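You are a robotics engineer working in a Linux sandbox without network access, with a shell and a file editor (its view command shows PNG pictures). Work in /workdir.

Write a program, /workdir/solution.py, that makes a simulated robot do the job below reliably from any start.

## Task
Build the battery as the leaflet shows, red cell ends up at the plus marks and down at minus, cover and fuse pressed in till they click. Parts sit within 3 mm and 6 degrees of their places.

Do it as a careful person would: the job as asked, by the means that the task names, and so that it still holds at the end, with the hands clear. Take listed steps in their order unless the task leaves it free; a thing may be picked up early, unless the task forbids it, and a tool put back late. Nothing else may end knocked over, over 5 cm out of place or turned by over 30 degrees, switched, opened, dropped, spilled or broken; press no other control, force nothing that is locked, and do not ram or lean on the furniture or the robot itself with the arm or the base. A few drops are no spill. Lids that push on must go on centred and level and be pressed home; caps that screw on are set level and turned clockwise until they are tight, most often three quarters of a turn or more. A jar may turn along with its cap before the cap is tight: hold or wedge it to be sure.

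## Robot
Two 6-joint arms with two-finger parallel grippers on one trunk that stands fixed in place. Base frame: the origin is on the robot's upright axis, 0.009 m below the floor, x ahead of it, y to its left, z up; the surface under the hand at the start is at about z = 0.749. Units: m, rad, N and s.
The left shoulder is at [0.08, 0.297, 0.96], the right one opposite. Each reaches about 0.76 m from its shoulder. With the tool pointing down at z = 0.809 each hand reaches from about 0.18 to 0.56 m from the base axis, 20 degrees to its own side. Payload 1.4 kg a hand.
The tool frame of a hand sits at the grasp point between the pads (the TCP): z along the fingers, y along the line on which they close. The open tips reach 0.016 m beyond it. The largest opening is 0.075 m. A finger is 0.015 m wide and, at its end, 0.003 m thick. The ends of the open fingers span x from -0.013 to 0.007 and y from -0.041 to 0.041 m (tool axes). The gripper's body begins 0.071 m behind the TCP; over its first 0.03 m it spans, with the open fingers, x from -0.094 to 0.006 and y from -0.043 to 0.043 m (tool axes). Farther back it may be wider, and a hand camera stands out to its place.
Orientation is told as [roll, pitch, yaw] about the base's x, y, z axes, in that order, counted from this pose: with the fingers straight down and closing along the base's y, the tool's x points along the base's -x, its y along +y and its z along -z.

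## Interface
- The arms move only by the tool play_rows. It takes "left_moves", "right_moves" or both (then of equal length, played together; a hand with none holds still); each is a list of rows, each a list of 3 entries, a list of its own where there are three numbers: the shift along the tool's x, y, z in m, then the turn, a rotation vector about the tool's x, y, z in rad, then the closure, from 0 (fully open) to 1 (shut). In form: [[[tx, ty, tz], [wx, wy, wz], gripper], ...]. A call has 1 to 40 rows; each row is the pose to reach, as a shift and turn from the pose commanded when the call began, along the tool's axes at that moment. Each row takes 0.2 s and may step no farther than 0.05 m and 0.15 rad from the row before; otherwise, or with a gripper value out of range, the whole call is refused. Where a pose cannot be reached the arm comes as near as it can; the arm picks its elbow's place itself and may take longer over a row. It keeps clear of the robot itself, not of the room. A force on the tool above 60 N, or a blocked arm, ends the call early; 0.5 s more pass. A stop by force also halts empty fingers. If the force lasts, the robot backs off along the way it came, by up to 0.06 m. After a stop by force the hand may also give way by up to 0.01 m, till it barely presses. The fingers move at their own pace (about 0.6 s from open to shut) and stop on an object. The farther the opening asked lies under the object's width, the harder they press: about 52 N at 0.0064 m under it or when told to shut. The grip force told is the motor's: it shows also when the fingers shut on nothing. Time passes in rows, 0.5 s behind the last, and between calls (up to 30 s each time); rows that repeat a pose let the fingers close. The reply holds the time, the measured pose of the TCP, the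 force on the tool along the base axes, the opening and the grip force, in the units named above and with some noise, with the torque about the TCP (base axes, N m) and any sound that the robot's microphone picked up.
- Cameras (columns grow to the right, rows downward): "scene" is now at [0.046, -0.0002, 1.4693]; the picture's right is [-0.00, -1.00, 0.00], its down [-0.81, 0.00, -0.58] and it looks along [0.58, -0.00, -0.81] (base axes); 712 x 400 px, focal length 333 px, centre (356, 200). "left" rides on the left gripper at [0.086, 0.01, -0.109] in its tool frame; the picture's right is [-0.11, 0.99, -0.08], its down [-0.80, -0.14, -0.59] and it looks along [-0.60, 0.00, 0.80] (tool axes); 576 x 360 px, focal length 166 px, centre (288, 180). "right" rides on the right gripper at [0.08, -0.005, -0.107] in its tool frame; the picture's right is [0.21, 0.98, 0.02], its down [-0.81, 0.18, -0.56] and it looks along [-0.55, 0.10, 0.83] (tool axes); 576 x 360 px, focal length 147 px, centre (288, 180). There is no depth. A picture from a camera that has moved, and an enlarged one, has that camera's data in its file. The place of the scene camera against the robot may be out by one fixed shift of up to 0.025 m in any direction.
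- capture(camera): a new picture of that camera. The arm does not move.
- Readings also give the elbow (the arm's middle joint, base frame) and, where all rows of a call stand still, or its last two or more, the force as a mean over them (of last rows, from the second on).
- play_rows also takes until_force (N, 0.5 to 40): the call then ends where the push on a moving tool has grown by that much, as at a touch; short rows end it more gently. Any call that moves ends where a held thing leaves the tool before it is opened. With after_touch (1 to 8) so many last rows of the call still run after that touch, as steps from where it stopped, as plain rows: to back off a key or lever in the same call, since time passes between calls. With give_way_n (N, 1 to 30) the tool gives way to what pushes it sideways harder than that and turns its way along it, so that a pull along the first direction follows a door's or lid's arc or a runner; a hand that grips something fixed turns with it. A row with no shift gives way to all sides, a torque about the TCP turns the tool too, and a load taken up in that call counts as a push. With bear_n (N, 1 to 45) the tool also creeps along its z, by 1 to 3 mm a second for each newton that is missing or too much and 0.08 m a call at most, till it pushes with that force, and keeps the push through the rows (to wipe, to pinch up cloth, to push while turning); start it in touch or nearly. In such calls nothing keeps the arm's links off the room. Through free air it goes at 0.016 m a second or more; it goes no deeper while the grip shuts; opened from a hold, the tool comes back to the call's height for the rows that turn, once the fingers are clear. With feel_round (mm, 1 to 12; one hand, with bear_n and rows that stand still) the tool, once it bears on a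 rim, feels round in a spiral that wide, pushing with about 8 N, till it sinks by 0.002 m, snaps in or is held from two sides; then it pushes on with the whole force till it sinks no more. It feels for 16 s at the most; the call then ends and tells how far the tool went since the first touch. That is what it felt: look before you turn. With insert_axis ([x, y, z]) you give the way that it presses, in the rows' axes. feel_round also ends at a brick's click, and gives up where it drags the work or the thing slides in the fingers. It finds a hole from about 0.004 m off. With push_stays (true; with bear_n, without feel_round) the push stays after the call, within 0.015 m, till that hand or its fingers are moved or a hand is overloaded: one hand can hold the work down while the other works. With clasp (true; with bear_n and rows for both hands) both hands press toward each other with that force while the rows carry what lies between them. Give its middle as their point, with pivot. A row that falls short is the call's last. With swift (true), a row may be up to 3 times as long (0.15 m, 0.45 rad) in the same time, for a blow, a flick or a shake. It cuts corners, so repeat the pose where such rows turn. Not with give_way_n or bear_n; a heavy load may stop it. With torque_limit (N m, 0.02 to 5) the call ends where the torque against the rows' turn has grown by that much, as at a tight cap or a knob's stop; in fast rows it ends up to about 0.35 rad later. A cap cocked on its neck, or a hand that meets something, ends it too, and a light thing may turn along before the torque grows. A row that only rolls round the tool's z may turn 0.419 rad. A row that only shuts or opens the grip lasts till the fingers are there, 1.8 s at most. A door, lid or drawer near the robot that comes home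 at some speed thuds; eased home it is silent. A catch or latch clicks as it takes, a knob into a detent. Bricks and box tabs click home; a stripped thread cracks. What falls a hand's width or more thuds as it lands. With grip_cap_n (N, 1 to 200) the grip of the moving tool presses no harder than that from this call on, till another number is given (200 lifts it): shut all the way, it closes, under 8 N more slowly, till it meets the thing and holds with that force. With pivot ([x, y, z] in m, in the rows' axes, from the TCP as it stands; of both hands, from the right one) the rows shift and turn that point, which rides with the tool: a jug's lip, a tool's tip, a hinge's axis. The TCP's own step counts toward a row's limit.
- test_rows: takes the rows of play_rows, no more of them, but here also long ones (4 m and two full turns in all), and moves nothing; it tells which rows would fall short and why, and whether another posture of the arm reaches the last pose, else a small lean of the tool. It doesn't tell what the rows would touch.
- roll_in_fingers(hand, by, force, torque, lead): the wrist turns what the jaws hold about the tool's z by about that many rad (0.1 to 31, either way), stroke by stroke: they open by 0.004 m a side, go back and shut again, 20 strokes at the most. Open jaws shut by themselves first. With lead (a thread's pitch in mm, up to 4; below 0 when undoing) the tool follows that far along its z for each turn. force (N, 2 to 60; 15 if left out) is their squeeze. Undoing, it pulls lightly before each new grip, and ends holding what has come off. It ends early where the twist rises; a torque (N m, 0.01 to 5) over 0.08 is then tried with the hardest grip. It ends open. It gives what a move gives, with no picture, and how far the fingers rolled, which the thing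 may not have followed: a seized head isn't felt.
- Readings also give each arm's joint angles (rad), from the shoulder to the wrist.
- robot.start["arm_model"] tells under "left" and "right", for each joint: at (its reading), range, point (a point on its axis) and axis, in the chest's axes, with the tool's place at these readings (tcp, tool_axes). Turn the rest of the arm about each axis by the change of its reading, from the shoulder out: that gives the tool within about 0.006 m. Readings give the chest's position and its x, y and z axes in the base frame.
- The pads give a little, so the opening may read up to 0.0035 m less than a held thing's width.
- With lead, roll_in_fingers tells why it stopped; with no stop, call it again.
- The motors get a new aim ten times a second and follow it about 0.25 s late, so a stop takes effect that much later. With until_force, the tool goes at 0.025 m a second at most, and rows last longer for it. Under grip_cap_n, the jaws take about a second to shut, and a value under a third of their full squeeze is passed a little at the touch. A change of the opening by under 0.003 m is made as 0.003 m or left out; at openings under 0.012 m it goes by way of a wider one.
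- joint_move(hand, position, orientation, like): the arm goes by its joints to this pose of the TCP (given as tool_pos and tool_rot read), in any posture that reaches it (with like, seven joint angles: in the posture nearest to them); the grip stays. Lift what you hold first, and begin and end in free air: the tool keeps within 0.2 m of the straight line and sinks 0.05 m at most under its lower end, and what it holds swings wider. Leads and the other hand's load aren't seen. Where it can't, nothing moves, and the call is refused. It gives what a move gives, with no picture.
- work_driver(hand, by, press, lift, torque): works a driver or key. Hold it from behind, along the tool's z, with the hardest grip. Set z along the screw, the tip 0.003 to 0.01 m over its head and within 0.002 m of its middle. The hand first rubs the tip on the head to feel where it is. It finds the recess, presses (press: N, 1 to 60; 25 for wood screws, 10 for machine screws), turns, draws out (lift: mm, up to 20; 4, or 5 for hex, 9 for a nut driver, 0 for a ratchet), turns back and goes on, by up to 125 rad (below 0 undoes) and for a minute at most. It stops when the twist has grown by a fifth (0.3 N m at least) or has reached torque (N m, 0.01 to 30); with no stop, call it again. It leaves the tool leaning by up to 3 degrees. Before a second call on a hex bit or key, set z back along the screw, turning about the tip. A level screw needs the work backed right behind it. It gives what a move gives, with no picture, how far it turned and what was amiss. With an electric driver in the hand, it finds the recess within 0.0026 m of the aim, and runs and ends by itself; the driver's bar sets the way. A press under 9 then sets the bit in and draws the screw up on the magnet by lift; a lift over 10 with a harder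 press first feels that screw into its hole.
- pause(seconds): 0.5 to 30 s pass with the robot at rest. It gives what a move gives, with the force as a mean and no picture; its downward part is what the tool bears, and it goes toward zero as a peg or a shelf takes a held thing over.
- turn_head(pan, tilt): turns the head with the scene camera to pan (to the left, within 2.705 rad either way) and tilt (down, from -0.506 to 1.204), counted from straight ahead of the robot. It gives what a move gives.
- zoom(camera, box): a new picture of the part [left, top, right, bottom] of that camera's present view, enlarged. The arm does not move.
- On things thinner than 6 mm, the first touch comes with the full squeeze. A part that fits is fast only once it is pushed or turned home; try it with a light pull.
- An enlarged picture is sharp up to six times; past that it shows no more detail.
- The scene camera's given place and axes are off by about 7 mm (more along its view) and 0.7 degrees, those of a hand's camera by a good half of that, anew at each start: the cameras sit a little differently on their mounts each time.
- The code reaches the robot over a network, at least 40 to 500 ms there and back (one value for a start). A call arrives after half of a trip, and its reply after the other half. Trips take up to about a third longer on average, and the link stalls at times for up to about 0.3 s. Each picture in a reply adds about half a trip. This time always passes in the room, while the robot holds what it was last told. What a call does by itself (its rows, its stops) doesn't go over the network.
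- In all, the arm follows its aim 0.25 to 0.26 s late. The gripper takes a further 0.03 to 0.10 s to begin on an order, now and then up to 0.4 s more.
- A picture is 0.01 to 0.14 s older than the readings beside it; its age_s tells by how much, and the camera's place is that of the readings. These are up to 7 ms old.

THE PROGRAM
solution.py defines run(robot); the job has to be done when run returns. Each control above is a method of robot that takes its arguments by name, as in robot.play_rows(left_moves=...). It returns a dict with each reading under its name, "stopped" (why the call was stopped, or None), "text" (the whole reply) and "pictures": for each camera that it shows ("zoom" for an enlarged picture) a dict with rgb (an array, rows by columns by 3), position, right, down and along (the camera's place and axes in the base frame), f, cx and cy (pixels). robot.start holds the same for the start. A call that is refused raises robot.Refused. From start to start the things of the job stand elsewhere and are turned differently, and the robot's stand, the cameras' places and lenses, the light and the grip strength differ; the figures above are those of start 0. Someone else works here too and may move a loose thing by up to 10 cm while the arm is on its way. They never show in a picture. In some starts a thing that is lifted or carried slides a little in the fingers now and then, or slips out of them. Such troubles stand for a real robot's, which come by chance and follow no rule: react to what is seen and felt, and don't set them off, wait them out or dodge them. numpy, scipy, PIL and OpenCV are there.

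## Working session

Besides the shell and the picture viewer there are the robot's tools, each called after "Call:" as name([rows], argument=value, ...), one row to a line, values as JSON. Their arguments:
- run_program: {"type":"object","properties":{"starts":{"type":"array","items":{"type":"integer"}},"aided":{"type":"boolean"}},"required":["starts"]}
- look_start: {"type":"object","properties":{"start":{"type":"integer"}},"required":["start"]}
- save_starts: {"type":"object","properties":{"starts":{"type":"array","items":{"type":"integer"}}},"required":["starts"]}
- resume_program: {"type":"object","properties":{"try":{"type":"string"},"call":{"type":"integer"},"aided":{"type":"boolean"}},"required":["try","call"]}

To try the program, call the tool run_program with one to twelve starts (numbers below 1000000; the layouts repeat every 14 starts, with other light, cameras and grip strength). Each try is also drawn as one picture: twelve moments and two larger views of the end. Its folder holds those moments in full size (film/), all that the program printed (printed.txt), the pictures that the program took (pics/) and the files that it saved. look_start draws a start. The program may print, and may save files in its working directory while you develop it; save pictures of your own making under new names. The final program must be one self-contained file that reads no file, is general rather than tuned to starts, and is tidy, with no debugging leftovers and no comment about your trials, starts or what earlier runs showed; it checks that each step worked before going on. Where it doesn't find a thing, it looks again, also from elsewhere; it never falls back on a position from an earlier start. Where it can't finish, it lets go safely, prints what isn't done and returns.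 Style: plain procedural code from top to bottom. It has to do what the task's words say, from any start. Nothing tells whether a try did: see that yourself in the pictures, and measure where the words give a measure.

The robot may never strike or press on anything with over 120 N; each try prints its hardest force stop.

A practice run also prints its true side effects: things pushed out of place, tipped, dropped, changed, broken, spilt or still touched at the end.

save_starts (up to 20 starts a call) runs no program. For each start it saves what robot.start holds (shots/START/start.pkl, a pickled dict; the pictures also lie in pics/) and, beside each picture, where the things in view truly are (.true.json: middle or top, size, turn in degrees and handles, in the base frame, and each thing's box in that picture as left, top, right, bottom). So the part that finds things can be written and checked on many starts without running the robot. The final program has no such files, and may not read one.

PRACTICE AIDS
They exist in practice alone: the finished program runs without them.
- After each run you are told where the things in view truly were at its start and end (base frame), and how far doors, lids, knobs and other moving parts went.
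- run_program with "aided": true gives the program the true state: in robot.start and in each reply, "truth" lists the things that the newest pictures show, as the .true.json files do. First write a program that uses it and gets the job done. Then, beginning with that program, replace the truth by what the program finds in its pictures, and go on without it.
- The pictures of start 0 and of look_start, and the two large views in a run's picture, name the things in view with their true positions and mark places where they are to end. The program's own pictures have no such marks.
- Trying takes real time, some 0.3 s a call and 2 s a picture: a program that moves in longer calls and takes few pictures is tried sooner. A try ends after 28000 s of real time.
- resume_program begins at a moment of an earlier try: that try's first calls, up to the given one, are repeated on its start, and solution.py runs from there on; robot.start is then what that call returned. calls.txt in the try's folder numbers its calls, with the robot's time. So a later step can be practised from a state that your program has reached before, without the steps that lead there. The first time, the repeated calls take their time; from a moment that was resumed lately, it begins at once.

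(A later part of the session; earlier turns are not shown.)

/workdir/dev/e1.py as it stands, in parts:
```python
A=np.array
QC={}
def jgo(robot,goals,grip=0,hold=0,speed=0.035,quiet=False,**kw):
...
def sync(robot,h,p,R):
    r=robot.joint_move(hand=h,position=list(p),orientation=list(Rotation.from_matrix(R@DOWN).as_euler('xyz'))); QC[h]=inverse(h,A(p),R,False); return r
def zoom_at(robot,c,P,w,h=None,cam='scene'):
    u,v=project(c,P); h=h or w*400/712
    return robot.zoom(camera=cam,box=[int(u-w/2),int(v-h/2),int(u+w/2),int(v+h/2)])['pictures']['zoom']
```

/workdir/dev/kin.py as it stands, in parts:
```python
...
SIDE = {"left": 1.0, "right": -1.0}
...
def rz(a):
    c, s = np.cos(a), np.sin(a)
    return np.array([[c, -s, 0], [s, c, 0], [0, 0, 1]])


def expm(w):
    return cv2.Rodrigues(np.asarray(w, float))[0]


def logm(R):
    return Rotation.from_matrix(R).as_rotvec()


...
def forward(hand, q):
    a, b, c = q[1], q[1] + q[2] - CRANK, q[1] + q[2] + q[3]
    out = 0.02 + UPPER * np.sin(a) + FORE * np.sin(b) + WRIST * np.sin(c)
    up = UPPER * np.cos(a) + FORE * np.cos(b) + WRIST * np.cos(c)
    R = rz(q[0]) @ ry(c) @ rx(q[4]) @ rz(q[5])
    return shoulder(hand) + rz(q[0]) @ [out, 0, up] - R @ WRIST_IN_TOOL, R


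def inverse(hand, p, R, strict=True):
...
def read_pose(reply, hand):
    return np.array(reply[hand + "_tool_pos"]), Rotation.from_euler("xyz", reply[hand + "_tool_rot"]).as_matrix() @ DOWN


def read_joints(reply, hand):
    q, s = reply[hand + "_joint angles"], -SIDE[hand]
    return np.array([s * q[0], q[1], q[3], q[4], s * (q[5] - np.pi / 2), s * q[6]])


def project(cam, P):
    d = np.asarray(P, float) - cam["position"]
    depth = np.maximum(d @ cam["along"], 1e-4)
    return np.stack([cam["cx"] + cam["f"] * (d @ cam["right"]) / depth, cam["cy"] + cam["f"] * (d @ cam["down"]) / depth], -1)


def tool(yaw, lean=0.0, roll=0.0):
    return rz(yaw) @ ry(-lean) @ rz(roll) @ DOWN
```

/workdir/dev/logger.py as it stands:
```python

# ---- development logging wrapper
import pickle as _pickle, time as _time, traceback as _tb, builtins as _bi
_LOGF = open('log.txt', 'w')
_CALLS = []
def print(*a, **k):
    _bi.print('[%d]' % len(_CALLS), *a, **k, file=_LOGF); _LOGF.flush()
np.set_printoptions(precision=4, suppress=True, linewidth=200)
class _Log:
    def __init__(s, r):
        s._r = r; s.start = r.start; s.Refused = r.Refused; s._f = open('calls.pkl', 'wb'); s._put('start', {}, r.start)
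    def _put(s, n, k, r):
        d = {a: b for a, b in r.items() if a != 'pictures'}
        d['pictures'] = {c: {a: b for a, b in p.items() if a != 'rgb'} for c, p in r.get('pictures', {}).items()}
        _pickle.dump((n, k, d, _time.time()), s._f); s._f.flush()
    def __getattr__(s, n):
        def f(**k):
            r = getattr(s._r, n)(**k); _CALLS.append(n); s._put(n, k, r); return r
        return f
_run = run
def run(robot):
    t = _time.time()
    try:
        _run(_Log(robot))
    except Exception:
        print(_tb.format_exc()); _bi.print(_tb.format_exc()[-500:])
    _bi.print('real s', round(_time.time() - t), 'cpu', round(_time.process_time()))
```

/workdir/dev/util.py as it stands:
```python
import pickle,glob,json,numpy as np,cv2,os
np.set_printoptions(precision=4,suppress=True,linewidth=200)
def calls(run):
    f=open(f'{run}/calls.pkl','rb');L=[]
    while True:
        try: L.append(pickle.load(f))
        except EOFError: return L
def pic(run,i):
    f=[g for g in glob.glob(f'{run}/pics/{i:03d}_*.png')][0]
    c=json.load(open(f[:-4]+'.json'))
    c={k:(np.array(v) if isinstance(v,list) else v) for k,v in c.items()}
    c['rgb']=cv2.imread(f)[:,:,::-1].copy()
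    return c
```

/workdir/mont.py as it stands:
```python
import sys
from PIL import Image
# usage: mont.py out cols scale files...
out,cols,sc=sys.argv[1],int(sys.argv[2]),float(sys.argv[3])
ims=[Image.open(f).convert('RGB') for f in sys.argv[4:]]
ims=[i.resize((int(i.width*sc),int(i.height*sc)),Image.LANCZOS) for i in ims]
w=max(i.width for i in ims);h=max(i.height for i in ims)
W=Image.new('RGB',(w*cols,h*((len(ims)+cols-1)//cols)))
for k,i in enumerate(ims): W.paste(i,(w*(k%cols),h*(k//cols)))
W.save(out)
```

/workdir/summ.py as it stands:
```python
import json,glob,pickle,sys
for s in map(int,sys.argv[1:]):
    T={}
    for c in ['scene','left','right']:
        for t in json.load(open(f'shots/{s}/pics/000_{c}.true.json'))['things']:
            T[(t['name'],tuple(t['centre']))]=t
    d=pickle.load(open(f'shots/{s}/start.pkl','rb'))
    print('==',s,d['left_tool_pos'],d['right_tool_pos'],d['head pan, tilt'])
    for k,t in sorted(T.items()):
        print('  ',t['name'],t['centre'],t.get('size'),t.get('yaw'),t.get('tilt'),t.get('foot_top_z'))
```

Call:
run_program(starts=[6])

```text
start 6: the program ran to its end; ended at 192 s after 167 calls; force stops 0; side effects: none; picture: runs/006_start6/film.png
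truly, at the start (base frame, m): battery cell middle [0.398, 0.033, 0.785], turned -56.0 degrees; battery cell middle [0.412, 0.123, 0.785], turned -4.0 degrees; battery cell middle [0.391, 0.159, 0.785], turned 98.0 degrees; battery cell middle [0.394, 0.247, 0.785], turned 154.0 degrees; battery cell middle [0.45, 0.047, 0.785], turned 83.0 degrees; battery cell middle [0.458, 0.15, 0.785], turned -13.0 degrees; battery cell middle [0.456, 0.202, 0.785], turned 122.0 degrees; battery cell middle [0.506, 0.074, 0.785], turned -57.0 degrees; battery cell middle [0.505, 0.126, 0.785], turned 51.0 degrees; battery cell middle [0.535, 0.158, 0.785], turned 97.0 degrees; cell spacer middle [0.608, -0.229, 0.769], turned -95.0 degrees; contact board middle [0.505, -0.227, 0.763], turned 134.0 degrees; battery cover middle [0.593, 0.184, 0.779], turned -62.0 degrees; blade fuse middle [0.412, -0.276, 0.755], turned 77.0 degrees; folded blue t-shirt middle [0.51, -0.502, 0.791], turned -88.0 degrees; folded blue t-shirt middle [0.512, -0.501, 0.77], turned -87.0 degrees
truly, at the end (base frame, m): battery cell middle [0.398, 0.033, 0.785], turned -56.0 degrees; battery cell middle [0.412, 0.123, 0.785], turned -4.0 degrees; battery cell middle [0.391, 0.159, 0.785], turned 98.0 degrees; battery cell middle [0.316, 0.227, 0.749], turned 155.0 degrees; battery cell middle [0.45, 0.047, 0.785], turned 83.0 degrees; battery cell middle [0.458, 0.15, 0.785], turned -13.0 degrees; battery cell middle [0.456, 0.202, 0.785], turned 122.0 degrees; battery cell middle [0.506, 0.074, 0.785], turned -57.0 degrees; battery cell middle [0.505, 0.126, 0.785], turned 51.0 degrees; battery cell middle [0.535, 0.158, 0.785], turned 97.0 degrees; cell spacer middle [0.608, -0.229, 0.769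], turned -95.0 degrees; contact board middle [0.505, -0.227, 0.763], turned 134.0 degrees; battery cover middle [0.593, 0.184, 0.779], turned -62.0 degrees; blade fuse middle [0.412, -0.276, 0.755], turned 77.0 degrees; folded blue t-shirt middle [0.51, -0.502, 0.791], turned -88.0 degrees; folded blue t-shirt middle [0.512, -0.501, 0.77], turned -87.0 degrees
real s 143 cpu 1
```

```bash
cd /workdir; R=runs/006_start6; tail -22 $R/log.txt | sed 's/  */ /g; s/None//; s/q \[[^]]*\]//; s/\. / /g' | cut -c1-250; cat > dev/fr.py <<'E'
import sys; sys.path.insert(0,'dev')
from util import *; from kin import *
L=calls('runs/006_start6')
for h in SIDE:
    q0=inverse(h,np.array([0.45,0.16*SIDE[h],0.95]),tool(0,0.2))
    Q=np.array([(read_joints(L[i][2],h)-q0)*[1,1,-1,1,1,1] for i in range(18,63)])*1000
    print('cmd',' '.join('%d'%x for x in np.cumsum([0]+[1]*6+[-1]*16+[1]*16+[0.3]*6)*4))
    for j in range(6): print(h[0],j,' '.join('%d'%round(x) for x in Q[:,j]))
E
python3 dev/fr.py; P=$R/pics; python3 mont.py a.png 3 0.8 $(ls $P/*.png | tail -4) $P/007_*.png $P/011_*.png $P/065*.png $P/067*.png $P/120*.png
```

```text
[151] right  dq [ 8 35 -32 -8 15 -38.] dp [ 7.9 2.4 -4.8] F [2.3, 1.9, 0.1] 0.0748 
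[153] right  dq [ -1 21 -15 -25 28 25.] dp [ 5.6 -8.7 -2.3] F [1.5, -1.1, 0.7] 0.0748 
[154] left  dq [ 1 -25 30 17 15 16.] dp [-11.4 -0.5 2.3] F [-3.5, 0.6, -0.2] 0.0528 
[154] right  dq [ -0 -21 18 24 17 -12.] dp [-8.9 -2.5 5 ] F [-3.8, -0.1, 0.0] 0.0528 
[155] left  dq [ -1 -23 -13 29 13 12.] dp [ 0.8 -1.8 12.9] F [0.0, 0.2, 2.1] 0.0528 
[155] right  dq [ -0 -22 -19 38 17 -12.] dp [ 0.4 -4 14 ] F [0.3, -0.9, 1.2] 0.0528 
[158] left  dq [ 1 -23 -8 14 13 12.] dp [ 3.1 -1.5 12 ] F [0.2, 0.5, 0.7] 0.0 
[158] right  dq [ -0 -22 -10 19 17 -12.] dp [ 2.1 -3.8 12.3] F [-1.3, 0.3, 1.6] 0.0 
[159] left  dq [ -0 32 -28 -8 25 0.] dp [ 6.2 -4.5 -6.3] F [4.1, -0.6, 1.3] 0.0 
[159] right  dq [ 0 7 -43 -12 18 -10.] dp [16.4 -4.3 8.2] F [3.4, -0.1, 5.0] 0.0 
[160] left  dq [ 2 33 -23 -14 26 -1.] dp [ 6 -4.5 -7.4] F [5.2, -0.9, -0.3] 0.0 
[160] right  dq [ 4 11 -41 -59 18 -7.] dp [27.5 -3.6 7.8] F [5.3, -0.1, 2.7] 0.0 
[161] left  dq [ 3 33 -13 7 17 3.] dp [-2.8 -0.9 -9.6] F [2.5, -1.3, -0.6] 0.0 
[161] right  dq [ 5 12 -37 -56 19 -3.] dp [24.8 -2.4 5.2] F [3.5, -0.3, 1.9] 0.0 
[162] left  dq [ 8 36 -15 20 17 8.] dp [-4.9 1.1 -9.6] F [2.8, -0.9, -0.9] 0.0 
[162] right  dq [ 7 38 -20 11 20 0.] dp [-1.6 -0.3 -9.9] F [2.2, -0.3, -0.6] 0.0 
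[163] left  dq [ 9 31 -14 20 16 13.] dp [-4.8 1.3 -7.8] F [2.7, 0.1, -1.2] 0.0 
[163] right  dq [ 8 38 -24 33 21 5.] dp [-5.5 0.2 -8.6] F [3.1, 0.3, -0.5] 0.0 
[165] left  dq [ 9 31 -14 18 16 13.] dp [-4.3 1.4 -7.8] F [2.4, 1.2, -0.8] 0.0528 
[165] right  dq [ 6 37 -21 30 19 5.] dp [-5.7 0.1 -8.5] F [2.3, -0.4, 0.0] 0.052 
[166] left  dq [ 9 24 16 -48 16 13.] dp [ 4.6 0.6 -10.9] F [-0.1, 0.0, -0.8] 0.0528 
[166] right  dq [ 8 26 10 -44 19 5.] dp [ 5.6 -0.6 -11.2] F [0.0, 0.3, -1.5] 0.052 
cmd 0 4 8 12 16 20 24 20 16 12 8 4 0 -4 -8 -12 -16 -20 -24 -28 -32 -36 -40 -36 -32 -28 -24 -20 -16 -12 -8 -4 0 4 8 12 16 20 24 25 26 27 28 29 31
l 0 0 2 4 4 9 9 14 14 14 12 9 9 9 5 0 -3 -5 -9 -14 -23 -23 -28 -30 -30 -30 -28 -26 -24 -24 -21 -19 -12 -9 -2 -2 0 2 12 14 14 18 19 19 19 21
l 1 -25 -18 -17 -10 -10 -8 3 3 1 1 1 1 1 -1 -1 -1 -1 -1 -3 -3 -4 -4 -4 -4 -4 -4 -3 -3 -3 -1 -1 -1 -1 1 1 1 1 1 1 3 3 3 3 3 3
l 2 -37 -18 -18 -12 -12 -12 2 3 3 2 2 2 2 0 -2 0 -2 -2 -9 -9 -19 -25 -23 -25 -23 -23 -23 -23 -23 -21 -21 -21 -21 -16 -14 -14 -7 -7 -7 0 3 3 3 3 3
l 3 12 12 12 14 14 14 14 14 14 14 12 12 12 12 4 4 0 -2 -5 -7 -10 -16 -17 -17 -17 -17 -17 -17 -17 -16 -17 -16 -16 -14 -10 -10 -2 -2 -2 7 9 11 11 11 11
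l 4 16 13 13 15 15 15 15 15 15 15 13 13 13 11 8 6 2 1 -6 -13 -17 -20 -24 -24 -24 -24 -22 -22 -22 -22 -22 -19 -17 -8 -6 -6 -6 4 6 9 11 11 11 11 11
l 5 14 11 11 11 11 11 11 11 11 11 11 11 9 7 5 2 2 -2 -7 -10 -19 -24 -24 -24 -24 -24 -23 -23 -23 -23 -23 -23 -21 -10 -9 -7 -5 0 4 5 5 7 9 9 9
cmd 0 4 8 12 16 20 24 20 16 12 8 4 0 -4 -8 -12 -16 -20 -24 -28 -32 -36 -40 -36 -32 -28 -24 -20 -16 -12 -8 -4 0 4 8 12 16 20 24 25 26 27 28 29 31
r 0 -2 0 2 2 9 9 17 17 17 14 14 12 9 3 0 -9 -9 -12 -18 -19 -21 -28 -33 -33 -32 -30 -28 -28 -25 -18 -18 -11 -7 -5 0 2 7 14 16 17 17 17 19 23 24
r 1 -20 -18 -11 -10 -10 -10 4 4 4 3 3 3 3 3 3 1 1 1 1 1 1 -1 -3 -1 -1 -1 -1 -1 -1 -1 -1 1 1 1 1 1 3 3 3 3 4 4 4 8 10
r 2 -23 -21 -9 -7 -7 -7 5 9 10 9 9 9 9 7 7 5 -2 -2 -12 -12 -12 -23 -23 -23 -23 -23 -21 -21 -23 -21 -21 -21 -21 -16 -12 -9 -2 0 3 7 9 9 9 10 14
r 3 19 19 19 19 19 19 21 21 21 19 19 19 19 18 16 12 7 5 -3 -5 -5 -14 -16 -16 -16 -16 -14 -14 -14 -14 -14 -12 -12 -12 -12 -12 -5 -2 4 7 7 7 7 11 14
r 4 -23 -18 -13 -11 -8 -6 1 3 3 3 3 1 1 -1 -1 -2 -2 -2 -2 -6 -6 -13 -20 -22 -20 -20 -20 -18 -18 -16 -16 -16 -16 -13 -11 -11 -6 -1 1 1 3 3 3 12 13
r 5 -21 -12 -9 -5 -2 3 7 7 7 7 7 5 5 5 5 0 0 -4 -5 -11 -14 -16 -23 -26 -25 -25 -25 -25 -25 -25 -25 -21 -16 -9 -5 -5 -4 7 9 9 9 10 12 19 21Traceback (most recent call last):
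  File "/workdir/mont.py", line 5, in <module>
    ims=[Image.open(f).convert('RGB') for f in sys.argv[4:]]
         ~~~~~~~~~~^^^
    fp = builtins.open(filename, "rb")
FileNotFoundError: [Errno 2] No such file or directory: 'runs/006_start6/pics/065*.png'
```

View /workdir/a.png

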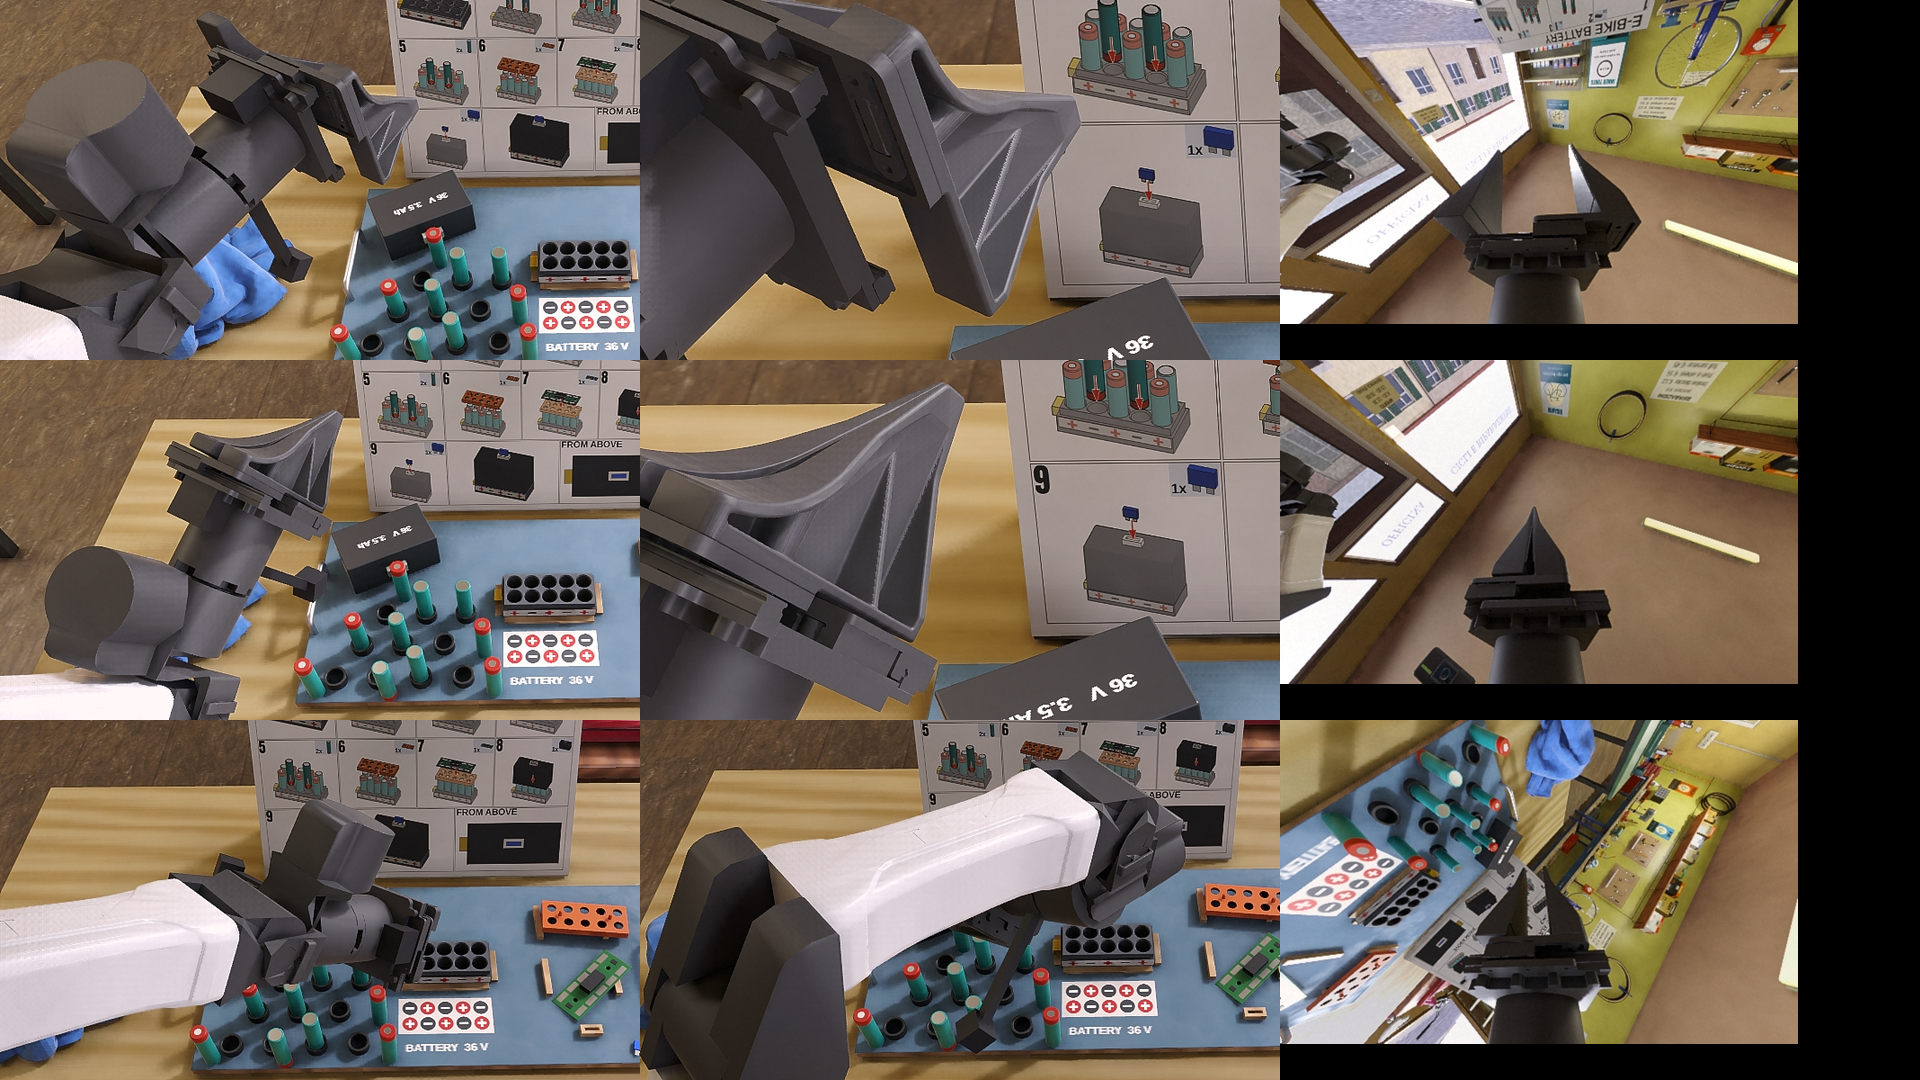

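```bash
cd /workdir; rm a.png; R=runs/006_start6; P=$R/pics; python3 mont.py a.png 3 0.75 $(ls $P/*.png | tail -4|head -3) $P/007_*.png $P/011_*.png $P/066*.png
```

```text
Traceback (most recent call last):
  File "/workdir/mont.py", line 5, in <module>
    ims=[Image.open(f).convert('RGB') for f in sys.argv[4:]]
         ~~~~~~~~~~^^^
FileNotFoundError: [Errno 2] No such file or directory: 'runs/006_start6/pics/066*.png'
```

View /workdir/a.png

```text
The path /workdir/a.png does not exist. Please provide a valid path.
```

```bash
cd /workdir; R=runs/006_start6; P=$R/pics; ls $P | grep png | cut -c1-3 | tr '\n' ' '; python3 mont.py a.png 3 0.75 $(ls $P/*.png | tail -4|head -3) $(ls $P/*.png | sed -n '5p;8p;14p'); df -h /workdir | tail -1
```

```text
000 000 000 005 007 009 011 014 016 018 074 076 078 081 084 086 088 091 093 096 098 100 103 105 108 110 112 115 117 119 122 124 128 131 133 135 137 140 142 144 146 149 151 153 155 158 160 162 164 167 169 171 173 175 180 181 189 192 /dev/vda        252G  1.6G   80G   2% /
```

View /workdir/a.png

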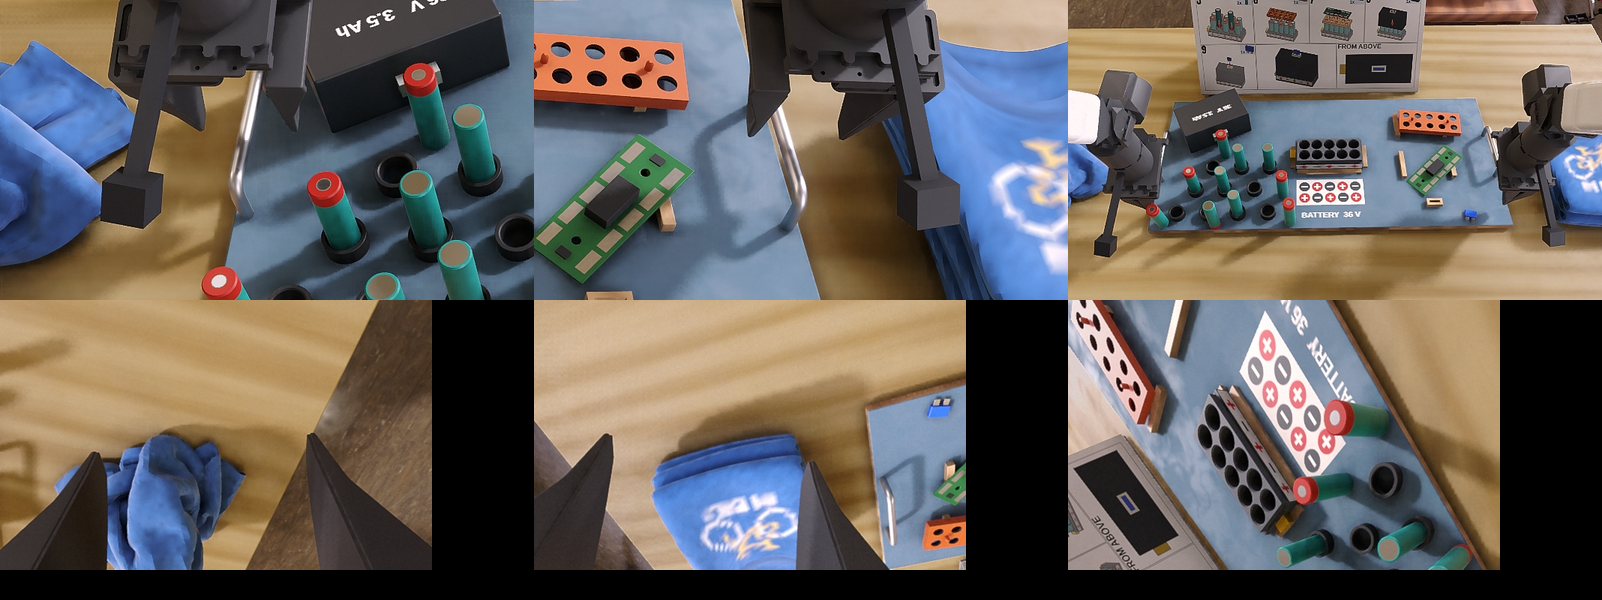

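```bash
cd /workdir; cat >> dev/util.py <<'E'
def pics(run):
    """my call number -> file"""
    L=calls(run); F=sorted(glob.glob(f'{run}/pics/*.png'),key=lambda f:int(os.path.basename(f).split('_')[0]))
    idx=[i for i,c in enumerate(L) if i>0 and c[2]['pictures']]
    F=F[len(F)-len(idx):] if idx else []
    return dict(zip(idx,F))
_P={}
def pic(run,i):
    if run not in _P: _P[run]=(pics(run),calls(run))
    P,L=_P[run]
    c=dict(list(L[i][2]['pictures'].values())[0]); c['rgb']=cv2.imread(P[i])[:,:,::-1].copy(); c['name']=L[i][1]['camera']
    return c
E
cat > dev/e3run.py <<'E'
def jrows(robot,seqs,grip=0,**kw):
    mv={}
    for h,S in seqs.items():
        p0,R0=forward(h,QC[h]); rows=[]
        for q in S:
            p,R=forward(h,q); rows.append([list(R0.T@(p-p0)),list(logm(R0.T@R)),grip])
        mv[h+'_moves']=rows; QC[h]=S[-1].copy()
    return robot.play_rows(**mv,**kw)
def run(robot):
    s=robot.start
    for h in SIDE: QC[h]=inverse(h,*read_pose(s,h),False)
    q0={h:inverse(h,A([0.47,0.16*SIDE[h],0.92]),tool(0,0.2)) for h in SIDE}
    jgo(robot,q0)
    for h in SIDE: sync(robot,h,*forward(h,q0[h]))
    def off(r,h,j):
        J=(forward(h,q0[h]+np.eye(6)[j]*1e-4)[0]-forward(h,q0[h])[0])/1e-4
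        return (read_pose(r,h)[0]-ref[h])@J/(J@J)*1000
    D=A([0.010,0.028,0.022,0.018,0.018,0.016])*A([1,1,-1,1,1,1])
    rng=np.random.default_rng(1)
    for a0,a1,n in ((2.5,0.8,12),(1.8,0.9,12),(1.8,0.9,6),(1.4,0.8,12),(2.0,1.0,24)):
        out={h:[] for h in SIDE}
        for k in range(6):
            d=rng.choice([-1,1],6)*D*1.5
            jrows(robot,{h:[q0[h]+d/2,q0[h]+d] for h in SIDE})
            r=jrows(robot,{h:[q0[h]]+[q0[h]+D*a*(-1)**i for i,a in enumerate(np.linspace(a0,a1,n))]+[q0[h]] for h in SIDE},swift=True) if a0>2.2 else jrows(robot,{h:[q0[h]]+[q0[h]+D*a*(-1)**i for i,a in enumerate(np.linspace(a0,a1,n))]+[q0[h]] for h in SIDE})
            for h in SIDE: out[h].append(np.r_[read_pose(r,h)[0]-forward(h,q0[h])[0],read_joints(r,h)-q0[h]]*1000)
        for h in SIDE: print('dither',a0,a1,n,h,np.mean(out[h],0).round(1),np.std(out[h],0).round(1),r['clock'])
    for j in range(5):
        e=np.eye(6)[j]*abs(D[j])
        for mode in ('pulse','step'):
            r=jrows(robot,{h:[q0[h]]+[q0[h]+D*a*(-1)**i for i,a in enumerate(np.linspace(2,.9,12))]+[q0[h]] for h in SIDE})
            ref={h:read_pose(r,h)[0] for h in SIDE}; cur={h:0 for h in SIDE}; out={h:[] for h in SIDE}
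            for k,a in enumerate((0.7,-0.7,0.9,-0.9,1.1,-1.1,1.3,-1.3,1.5,-1.5,1.7,-1.7,2,-2)):
                r=jrows(robot,{h:[q0[h]+np.eye(6)[j]*cur[h]/1000+e*x for x in ((0,a,0) if mode=='pulse' else (0,a,a,a,0))] for h in SIDE})
                for h in SIDE: o=off(r,h,j); out[h].append(o-cur[h]); cur[h]=o
            for h in SIDE: print(mode,j,h[0],' '.join('%.1f'%x for x in out[h]))
    c=robot.capture(camera='scene')['pictures']['scene']
    B=A([0.532,-0.033,0.785]);Rb=rz(np.radians(2))
    H={h:B+Rb@[0.0,0.298*SIDE[h],0] for h in SIDE}
    Rt=tool(0.03,0.15)
    jgo(robot,{h:inverse(h,H[h]+[0,0,0.12],Rt) for h in SIDE},0.3)
    jgo(robot,{h:inverse(h,H[h]+[0,0,-0.014],Rt) for h in SIDE},0.3,speed=0.015)
    jgo(robot,dict(QC),1,hold=3)
    for k in range(1,5):
        r=jgo(robot,{h:inverse(h,H[h]+[-0.02*k,0,-0.005],Rt) for h in SIDE},1,speed=0.004,until_force=30)
    print(r['text'])
    zoom_at(robot,c,B,350)
E
cat dev/kin.py dev/e1.py dev/e3run.py dev/logger.py > solution.py
```

```text
(no output)
```

Call:
run_program(starts=[6])

```text
start 6: the program ran to its end; ended at 382 s after 222 calls; force stops 0; side effects: pack board is still touched; picture: runs/007_start6/film.png
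truly, at the start (base frame, m): battery cell middle [0.398, 0.033, 0.785], turned -56.0 degrees; battery cell middle [0.412, 0.123, 0.785], turned -4.0 degrees; battery cell middle [0.391, 0.159, 0.785], turned 98.0 degrees; battery cell middle [0.394, 0.247, 0.785], turned 154.0 degrees; battery cell middle [0.45, 0.047, 0.785], turned 83.0 degrees; battery cell middle [0.458, 0.15, 0.785], turned -13.0 degrees; battery cell middle [0.456, 0.202, 0.785], turned 122.0 degrees; battery cell middle [0.506, 0.074, 0.785], turned -57.0 degrees; battery cell middle [0.505, 0.126, 0.785], turned 51.0 degrees; battery cell middle [0.535, 0.158, 0.785], turned 97.0 degrees; cell spacer middle [0.608, -0.229, 0.769], turned -95.0 degrees; contact board middle [0.505, -0.227, 0.763], turned 134.0 degrees; battery cover middle [0.593, 0.184, 0.779], turned -62.0 degrees; blade fuse middle [0.412, -0.276, 0.755], turned 77.0 degrees; folded blue t-shirt middle [0.51, -0.502, 0.791], turned -88.0 degrees; folded blue t-shirt middle [0.512, -0.501, 0.77], turned -87.0 degrees
truly, at the end (base frame, m): battery cell middle [0.36, 0.036, 0.785], turned -57.0 degrees; battery cell middle [0.375, 0.126, 0.785], turned -5.0 degrees; battery cell middle [0.354, 0.163, 0.785], turned 98.0 degrees; battery cell middle [0.358, 0.251, 0.785], turned 154.0 degrees; battery cell middle [0.413, 0.05, 0.785], turned 83.0 degrees; battery cell middle [0.421, 0.153, 0.785], turned -14.0 degrees; battery cell middle [0.42, 0.205, 0.785], turned 122.0 degrees; battery cell middle [0.469, 0.077, 0.785], turned -57.0 degrees; battery cell middle [0.468, 0.128, 0.785], turned 51.0 degrees; battery cell middle [0.498, 0.161, 0.785], turned 97.0 degrees; cell spacer middle [0.568, -0.227, 0.769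], turned -95.0 degrees; contact board middle [0.465, -0.224, 0.763], turned 134.0 degrees; battery cover middle [0.559, 0.185, 0.779], turned -63.0 degrees; blade fuse middle [0.372, -0.273, 0.755], turned 76.0 degrees; folded blue t-shirt middle [0.51, -0.502, 0.791], turned -88.0 degrees; folded blue t-shirt middle [0.512, -0.501, 0.77], turned -87.0 degrees
real s 217 cpu 1
```

```bash
cd /workdir; R=runs/007_start6; grep '^\[' $R/log.txt | sed 's/  */ /g; s/None//; s/ q \[[^]]*\]//; s/\. / /g' | cut -c1-250
```

```text
[1] left dq [ 8 -26 26 18 13 16.] dp [-9 5 4.] F [-2.8, 1.5, -0.9] 0.0752 
[1] right dq [ -3 -24 28 21 -23 -18.] dp [-11.5 -1.4 3.1] F [-3.2, -0.2, -1.3] 0.0752 
[15] dither 2.5 0.8 12 left [-1.4 0.6 -4.7 2 8.4 5.1 -0.6 3.8 1.7] [1.5 0.7 1.8 0.9 3.9 5.5 3.5 1.9 2.3] 30.8
[15] dither 2.5 0.8 12 right [-2.7 -0.4 -4.9 1.3 8.2 5.8 3.4 1.5 1.6] [1.7 0.7 1.7 1.2 6 4 5.1 2.9 1.4] 30.8
[27] dither 1.8 0.9 12 left [-1.5 0.8 -4.1 0.7 7.4 4.3 0.5 0.2 3.5] [1.6 0.8 3.6 1.6 5.8 4.6 3.6 2.9 1.3] 57.2
[27] dither 1.8 0.9 12 right [-1.1 0.8 -4.3 1.3 8.9 1.8 -0.6 -2.8 4.6] [1.1 0.7 3.5 1.6 8.6 3.3 4.3 1.9 0.9] 57.2
[39] dither 1.8 0.9 6 left [-0.4 -0.7 -3.2 -0.6 8.4 -1.2 0 4 3 ] [1.8 0.7 3.4 1.9 8.4 4.3 4.8 4.7 2.4] 76.3
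[39] dither 1.8 0.9 6 right [-1.7 -0 -3 1.6 5.9 3 2.7 2 4.5] [1 0.5 3.2 1.4 6.2 3.9 5.8 2.3 2.9] 76.3
[51] dither 1.4 0.8 12 left [-0.4 -0.8 -2.1 -1.5 5.4 -0.7 0.2 1.2 -0.3] [2.4 1 4.1 3.1 8.9 3.2 6.8 5.9 5.1] 102.6
[51] dither 1.4 0.8 12 right [-1.2 0.6 -2.5 1.3 4.9 1.6 1.4 -0.8 1.8] [ 2.4 1.5 5.9 2.5 11.7 5.2 4.4 3.6 3.9] 102.6
[63] dither 2.0 1.0 24 left [-1.2 -0.2 -4.6 -0.3 9.2 2.5 0.4 3 0.4] [0.4 1.1 2.1 2.2 5.4 3.5 4.1 2.5 3.4] 143.5
[63] dither 2.0 1.0 24 right [-1.6 -0 -3.8 2.3 7.7 2.5 3 2.7 2.3] [1.6 0.8 2.7 1 5.4 2.1 6.4 3.1 2.9] 143.5
[78] pulse 0 l 0.0 -0.2 1.0 -1.8 0.7 0.7 -0.5 -0.4 0.7 -0.2 2.9 0.2 0.3 -0.3
[78] pulse 0 r 0.2 0.7 -0.3 -0.7 0.9 0.1 0.0 -0.2 0.7 -0.9 -0.5 -1.2 1.5 -2.7
[93] step 0 l -0.8 -0.6 -0.4 -1.6 -0.1 -0.4 0.0 -3.5 0.2 -5.9 0.7 -6.5 5.8 -8.3
[93] step 0 r 0.4 -0.9 0.3 0.1 0.1 -2.8 0.5 -5.0 -1.0 -5.8 4.2 -6.4 6.6 -9.4
[108] pulse 1 l 0.0 -0.0 0.0 -0.2 0.2 -0.3 0.3 0.0 -0.0 0.0 1.0 -0.2 3.6 -4.4
[108] pulse 1 r 0.0 -0.0 0.0 0.0 0.2 -0.2 -0.0 0.0 0.2 -0.2 1.2 0.0 6.3 -0.5
[123] step 1 l 0.3 -0.2 0.2 0.0 -0.0 -0.2 10.0 -1.2 0.2 -4.4 16.5 -11.6 26.2 -13.2
[123] step 1 r 0.3 -0.3 0.3 -0.3 0.2 -0.2 0.3 -11.7 -0.0 -6.0 5.8 -22.8 15.0 -33.8
[138] pulse 2 l 0.1 0.1 -0.1 0.1 0.4 -0.1 1.0 -1.8 1.3 -0.1 -0.1 -1.8 8.1 -3.8
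[138] pulse 2 r 0.0 0.0 0.2 -0.2 0.6 0.0 3.9 -0.2 7.0 -3.9 13.6 -4.4 5.3 -12.3
[153] step 2 l 0.4 0.0 -0.1 -0.4 0.1 -4.0 7.7 -3.0 9.7 -16.5 8.3 -16.6 18.5 -18.0
[153] step 2 r 0.2 -0.1 2.6 -23.5 -0.8 -2.5 10.1 -11.1 12.1 -7.3 8.8 -18.5 7.7 -12.2
[168] pulse 3 l -0.1 -0.3 0.5 -0.3 0.1 -0.1 0.0 -0.9 0.3 -0.3 0.3 -1.7 3.6 -6.2
[168] pulse 3 r 0.4 -0.1 0.4 -0.4 0.3 -0.4 0.5 -0.4 0.0 -0.3 2.2 -0.3 5.2 0.0
[183] step 3 l 0.1 -0.4 0.0 0.0 0.4 0.0 0.4 -0.6 13.6 -2.1 11.3 -3.2 18.2 -10.2
[183] step 3 r -0.3 -0.4 0.1 -2.7 -0.3 -0.4 0.3 -0.1 1.0 -11.5 -0.3 -7.0 4.5 -15.4
[198] pulse 4 l 3.2 -0.8 -0.8 2.7 1.9 -0.8 -1.1 -0.6 0.0 -1.3 0.0 -0.8 1.3 -1.3
[198] pulse 4 r -1.3 0.6 0.0 0.0 -1.9 3.2 0.6 -2.5 1.7 -2.3 0.6 -4.9 -2.7 -5.3
[213] step 4 l 1.1 -2.5 2.5 -4.4 0.6 -6.0 0.0 -9.1 1.7 -6.7 2.5 -10.8 11.3 -16.9
[213] step 4 r 1.9 -3.8 0.8 2.7 -0.2 0.6 1.9 0.8 2.5 -1.7 8.5 -6.3 14.6 -6.5
[215] left dq [ -3 -33 37 -32 -21 -21.] dp [1.5 0.9 5.5] F [-5.5, 0.7, -0.9] 0.0528 
[215] right dq [ -1 -27 18 -27 28 33.] dp [ 3.9 -3.6 7.7] F [-6.0, -0.7, -1.4] 0.0528 
[216] left dq [ -3 -39 -11 26 -16 -9.] dp [ 3.9 1 19.7] F [-1.2, 0.7, 3.4] 0.0528 
[216] right dq [ -3 -32 -7 32 19 17.] dp [-0.4 -3.3 17 ] F [0.2, -0.2, 0.9] 0.0528 
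[217] left dq [ -1 -30 -7 16 -25 -2.] dp [ 4.8 3.3 15.7] F [0.5, 0.5, 2.4] 0.008 
[217] right dq [ 1 -32 -9 23 7 -37.] dp [ 2.6 -2.6 16.9] F [-2.1, -0.3, 5.1] 0.008 
[218] left dq [ 2 7 -37 -47 -25 5.] dp [23.6 3 6.2] F [5.1, -0.4, 4.3] 0.008 
[218] right dq [ 2 4 -38 -40 7 -42.] dp [21.3 -3.4 7.3] F [6.4, -0.4, 3.1] 0.008 
[219] left dq [ 3 13 -40 -117 -22 9.] dp [41 2.8 5.1] F [9.4, 0.0, 1.0] 0.008 
[219] right dq [ 5 16 -52 -96 7 -42.] dp [38.3 -3.1 6.1] F [8.6, -2.2, 2.4] 0.008 
[220] left dq [ 7 12 -34 -124 -19 18.] dp [41.5 4 4.7] F [6.8, 0.5, 0.4] 0.008 
[220] right dq [ 7 11 -44 -91 6 -39.] dp [36 -1.9 6 ] F [6.7, -1.1, 1.9] 0.008 
[221] left dq [ 11 16 -42 -127 -19 24.] dp [44.7 5 4.7] F [9.8, 0.8, -0.7] 0.008 
[221] right dq [ 11 16 -51 -90 6 -35.] dp [37.9 -1 5.9] F [7.2, -1.1, 1.9] 0.008 
[221] clock: 381.7
```

```bash
cd /workdir
cat > dev/ortho1.py <<'E'
import sys; sys.path.insert(0,'dev')
from util import *; from kin import *
from scipy.optimize import least_squares
def load(f):
    c=json.load(open(f+'.json')); c={k:(np.array(v) if isinstance(v,list) else v) for k,v in c.items()}; c['rgb']=cv2.imread(f+'.png')[:,:,::-1].copy(); return c
C={i:load(f'runs/002_start6/pics/{i:03d}_zoom') for i in (5,10,11,12,13,14)}
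s=1.032;B=np.array([0.532,-0.033,0.752]);Rb=rz(np.radians(2))
obs=[(10,[0.535,0.158,0.819],(1176-854,87)),(10,[0.505,0.126,0.819],(1254-854,155)),(10,[0.506,0.074,0.819],(1394-854,152)),(10,[0.456,0.202,0.819],(1021-854,263)),(10,[0.458,0.15,0.819],(1168-854,262)),(10,[0.45,0.047,0.819],(1458-854,283)),(10,[0.412,0.123,0.819],(1229-854,377)),(10,[0.391,0.159,0.819],(1113-854,432)),(10,[0.398,0.033,0.819],(1492-854,416)),
(13,B+Rb@[-.14*s,-.3*s,0],(680,1313-960)),(14,B+Rb@[.14*s,.3*s,0],(930-854,1143-960)),(5,B+Rb@[.14*s,-.3*s,0],(694,138)),(5,B+Rb@[-.14*s,.3*s,0],(35,405))]
def adj(c,x):
    d=dict(c);R=expm(x[3:]);d['position']=c['position']+x[:3]
    for k in('right','down','along'):d[k]=R@c[k]
    return d
f=lambda x:np.concatenate([project(adj(C[i],x),P)-np.array(u)/1.2 for i,P,u in obs]+[x[:3]/0.02])
r=least_squares(f,np.zeros(6));print(r.x,np.abs(r.fun).max())
def ortho(c,z,u0,u1,v0,v1,k=5):
    U,V=np.meshgrid(np.arange(u1,u0,-1/k),np.arange(v1,v0,-1/k),indexing='ij')
    P=B+np.stack([U,V,0*U+z],-1)*s/1000@Rb.T
    m=project(adj(c,r.x),P).astype(np.float32)-.5
    im=cv2.remap(c['rgb'],m[...,0],m[...,1],cv2.INTER_CUBIC)[:,:,::-1].copy()
    for u in range(u0,u1,10): y=(u1-u)*k; im[y-1:y,::4]=(0,255,255); cv2.putText(im,str(u),(0,y),0,.4,(0,0,0))
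    for v in range(v0,v1,10): x=(v1-v)*k; im[::4,x-1:x]=(0,255,255); cv2.putText(im,str(v),(x,12),0,.4,(0,0,0))
    return im
cv2.imwrite('a.png',np.hstack([ortho(C[11],0,-130,40,-80,80),ortho(C[11],26,-130,40,-80,80)]))
E
python3 dev/ortho1.py
```

```text
[-0.0051 -0.0157 -0.0001 -0.0028  0.0024  0.012 ] 1.555975467782332
```

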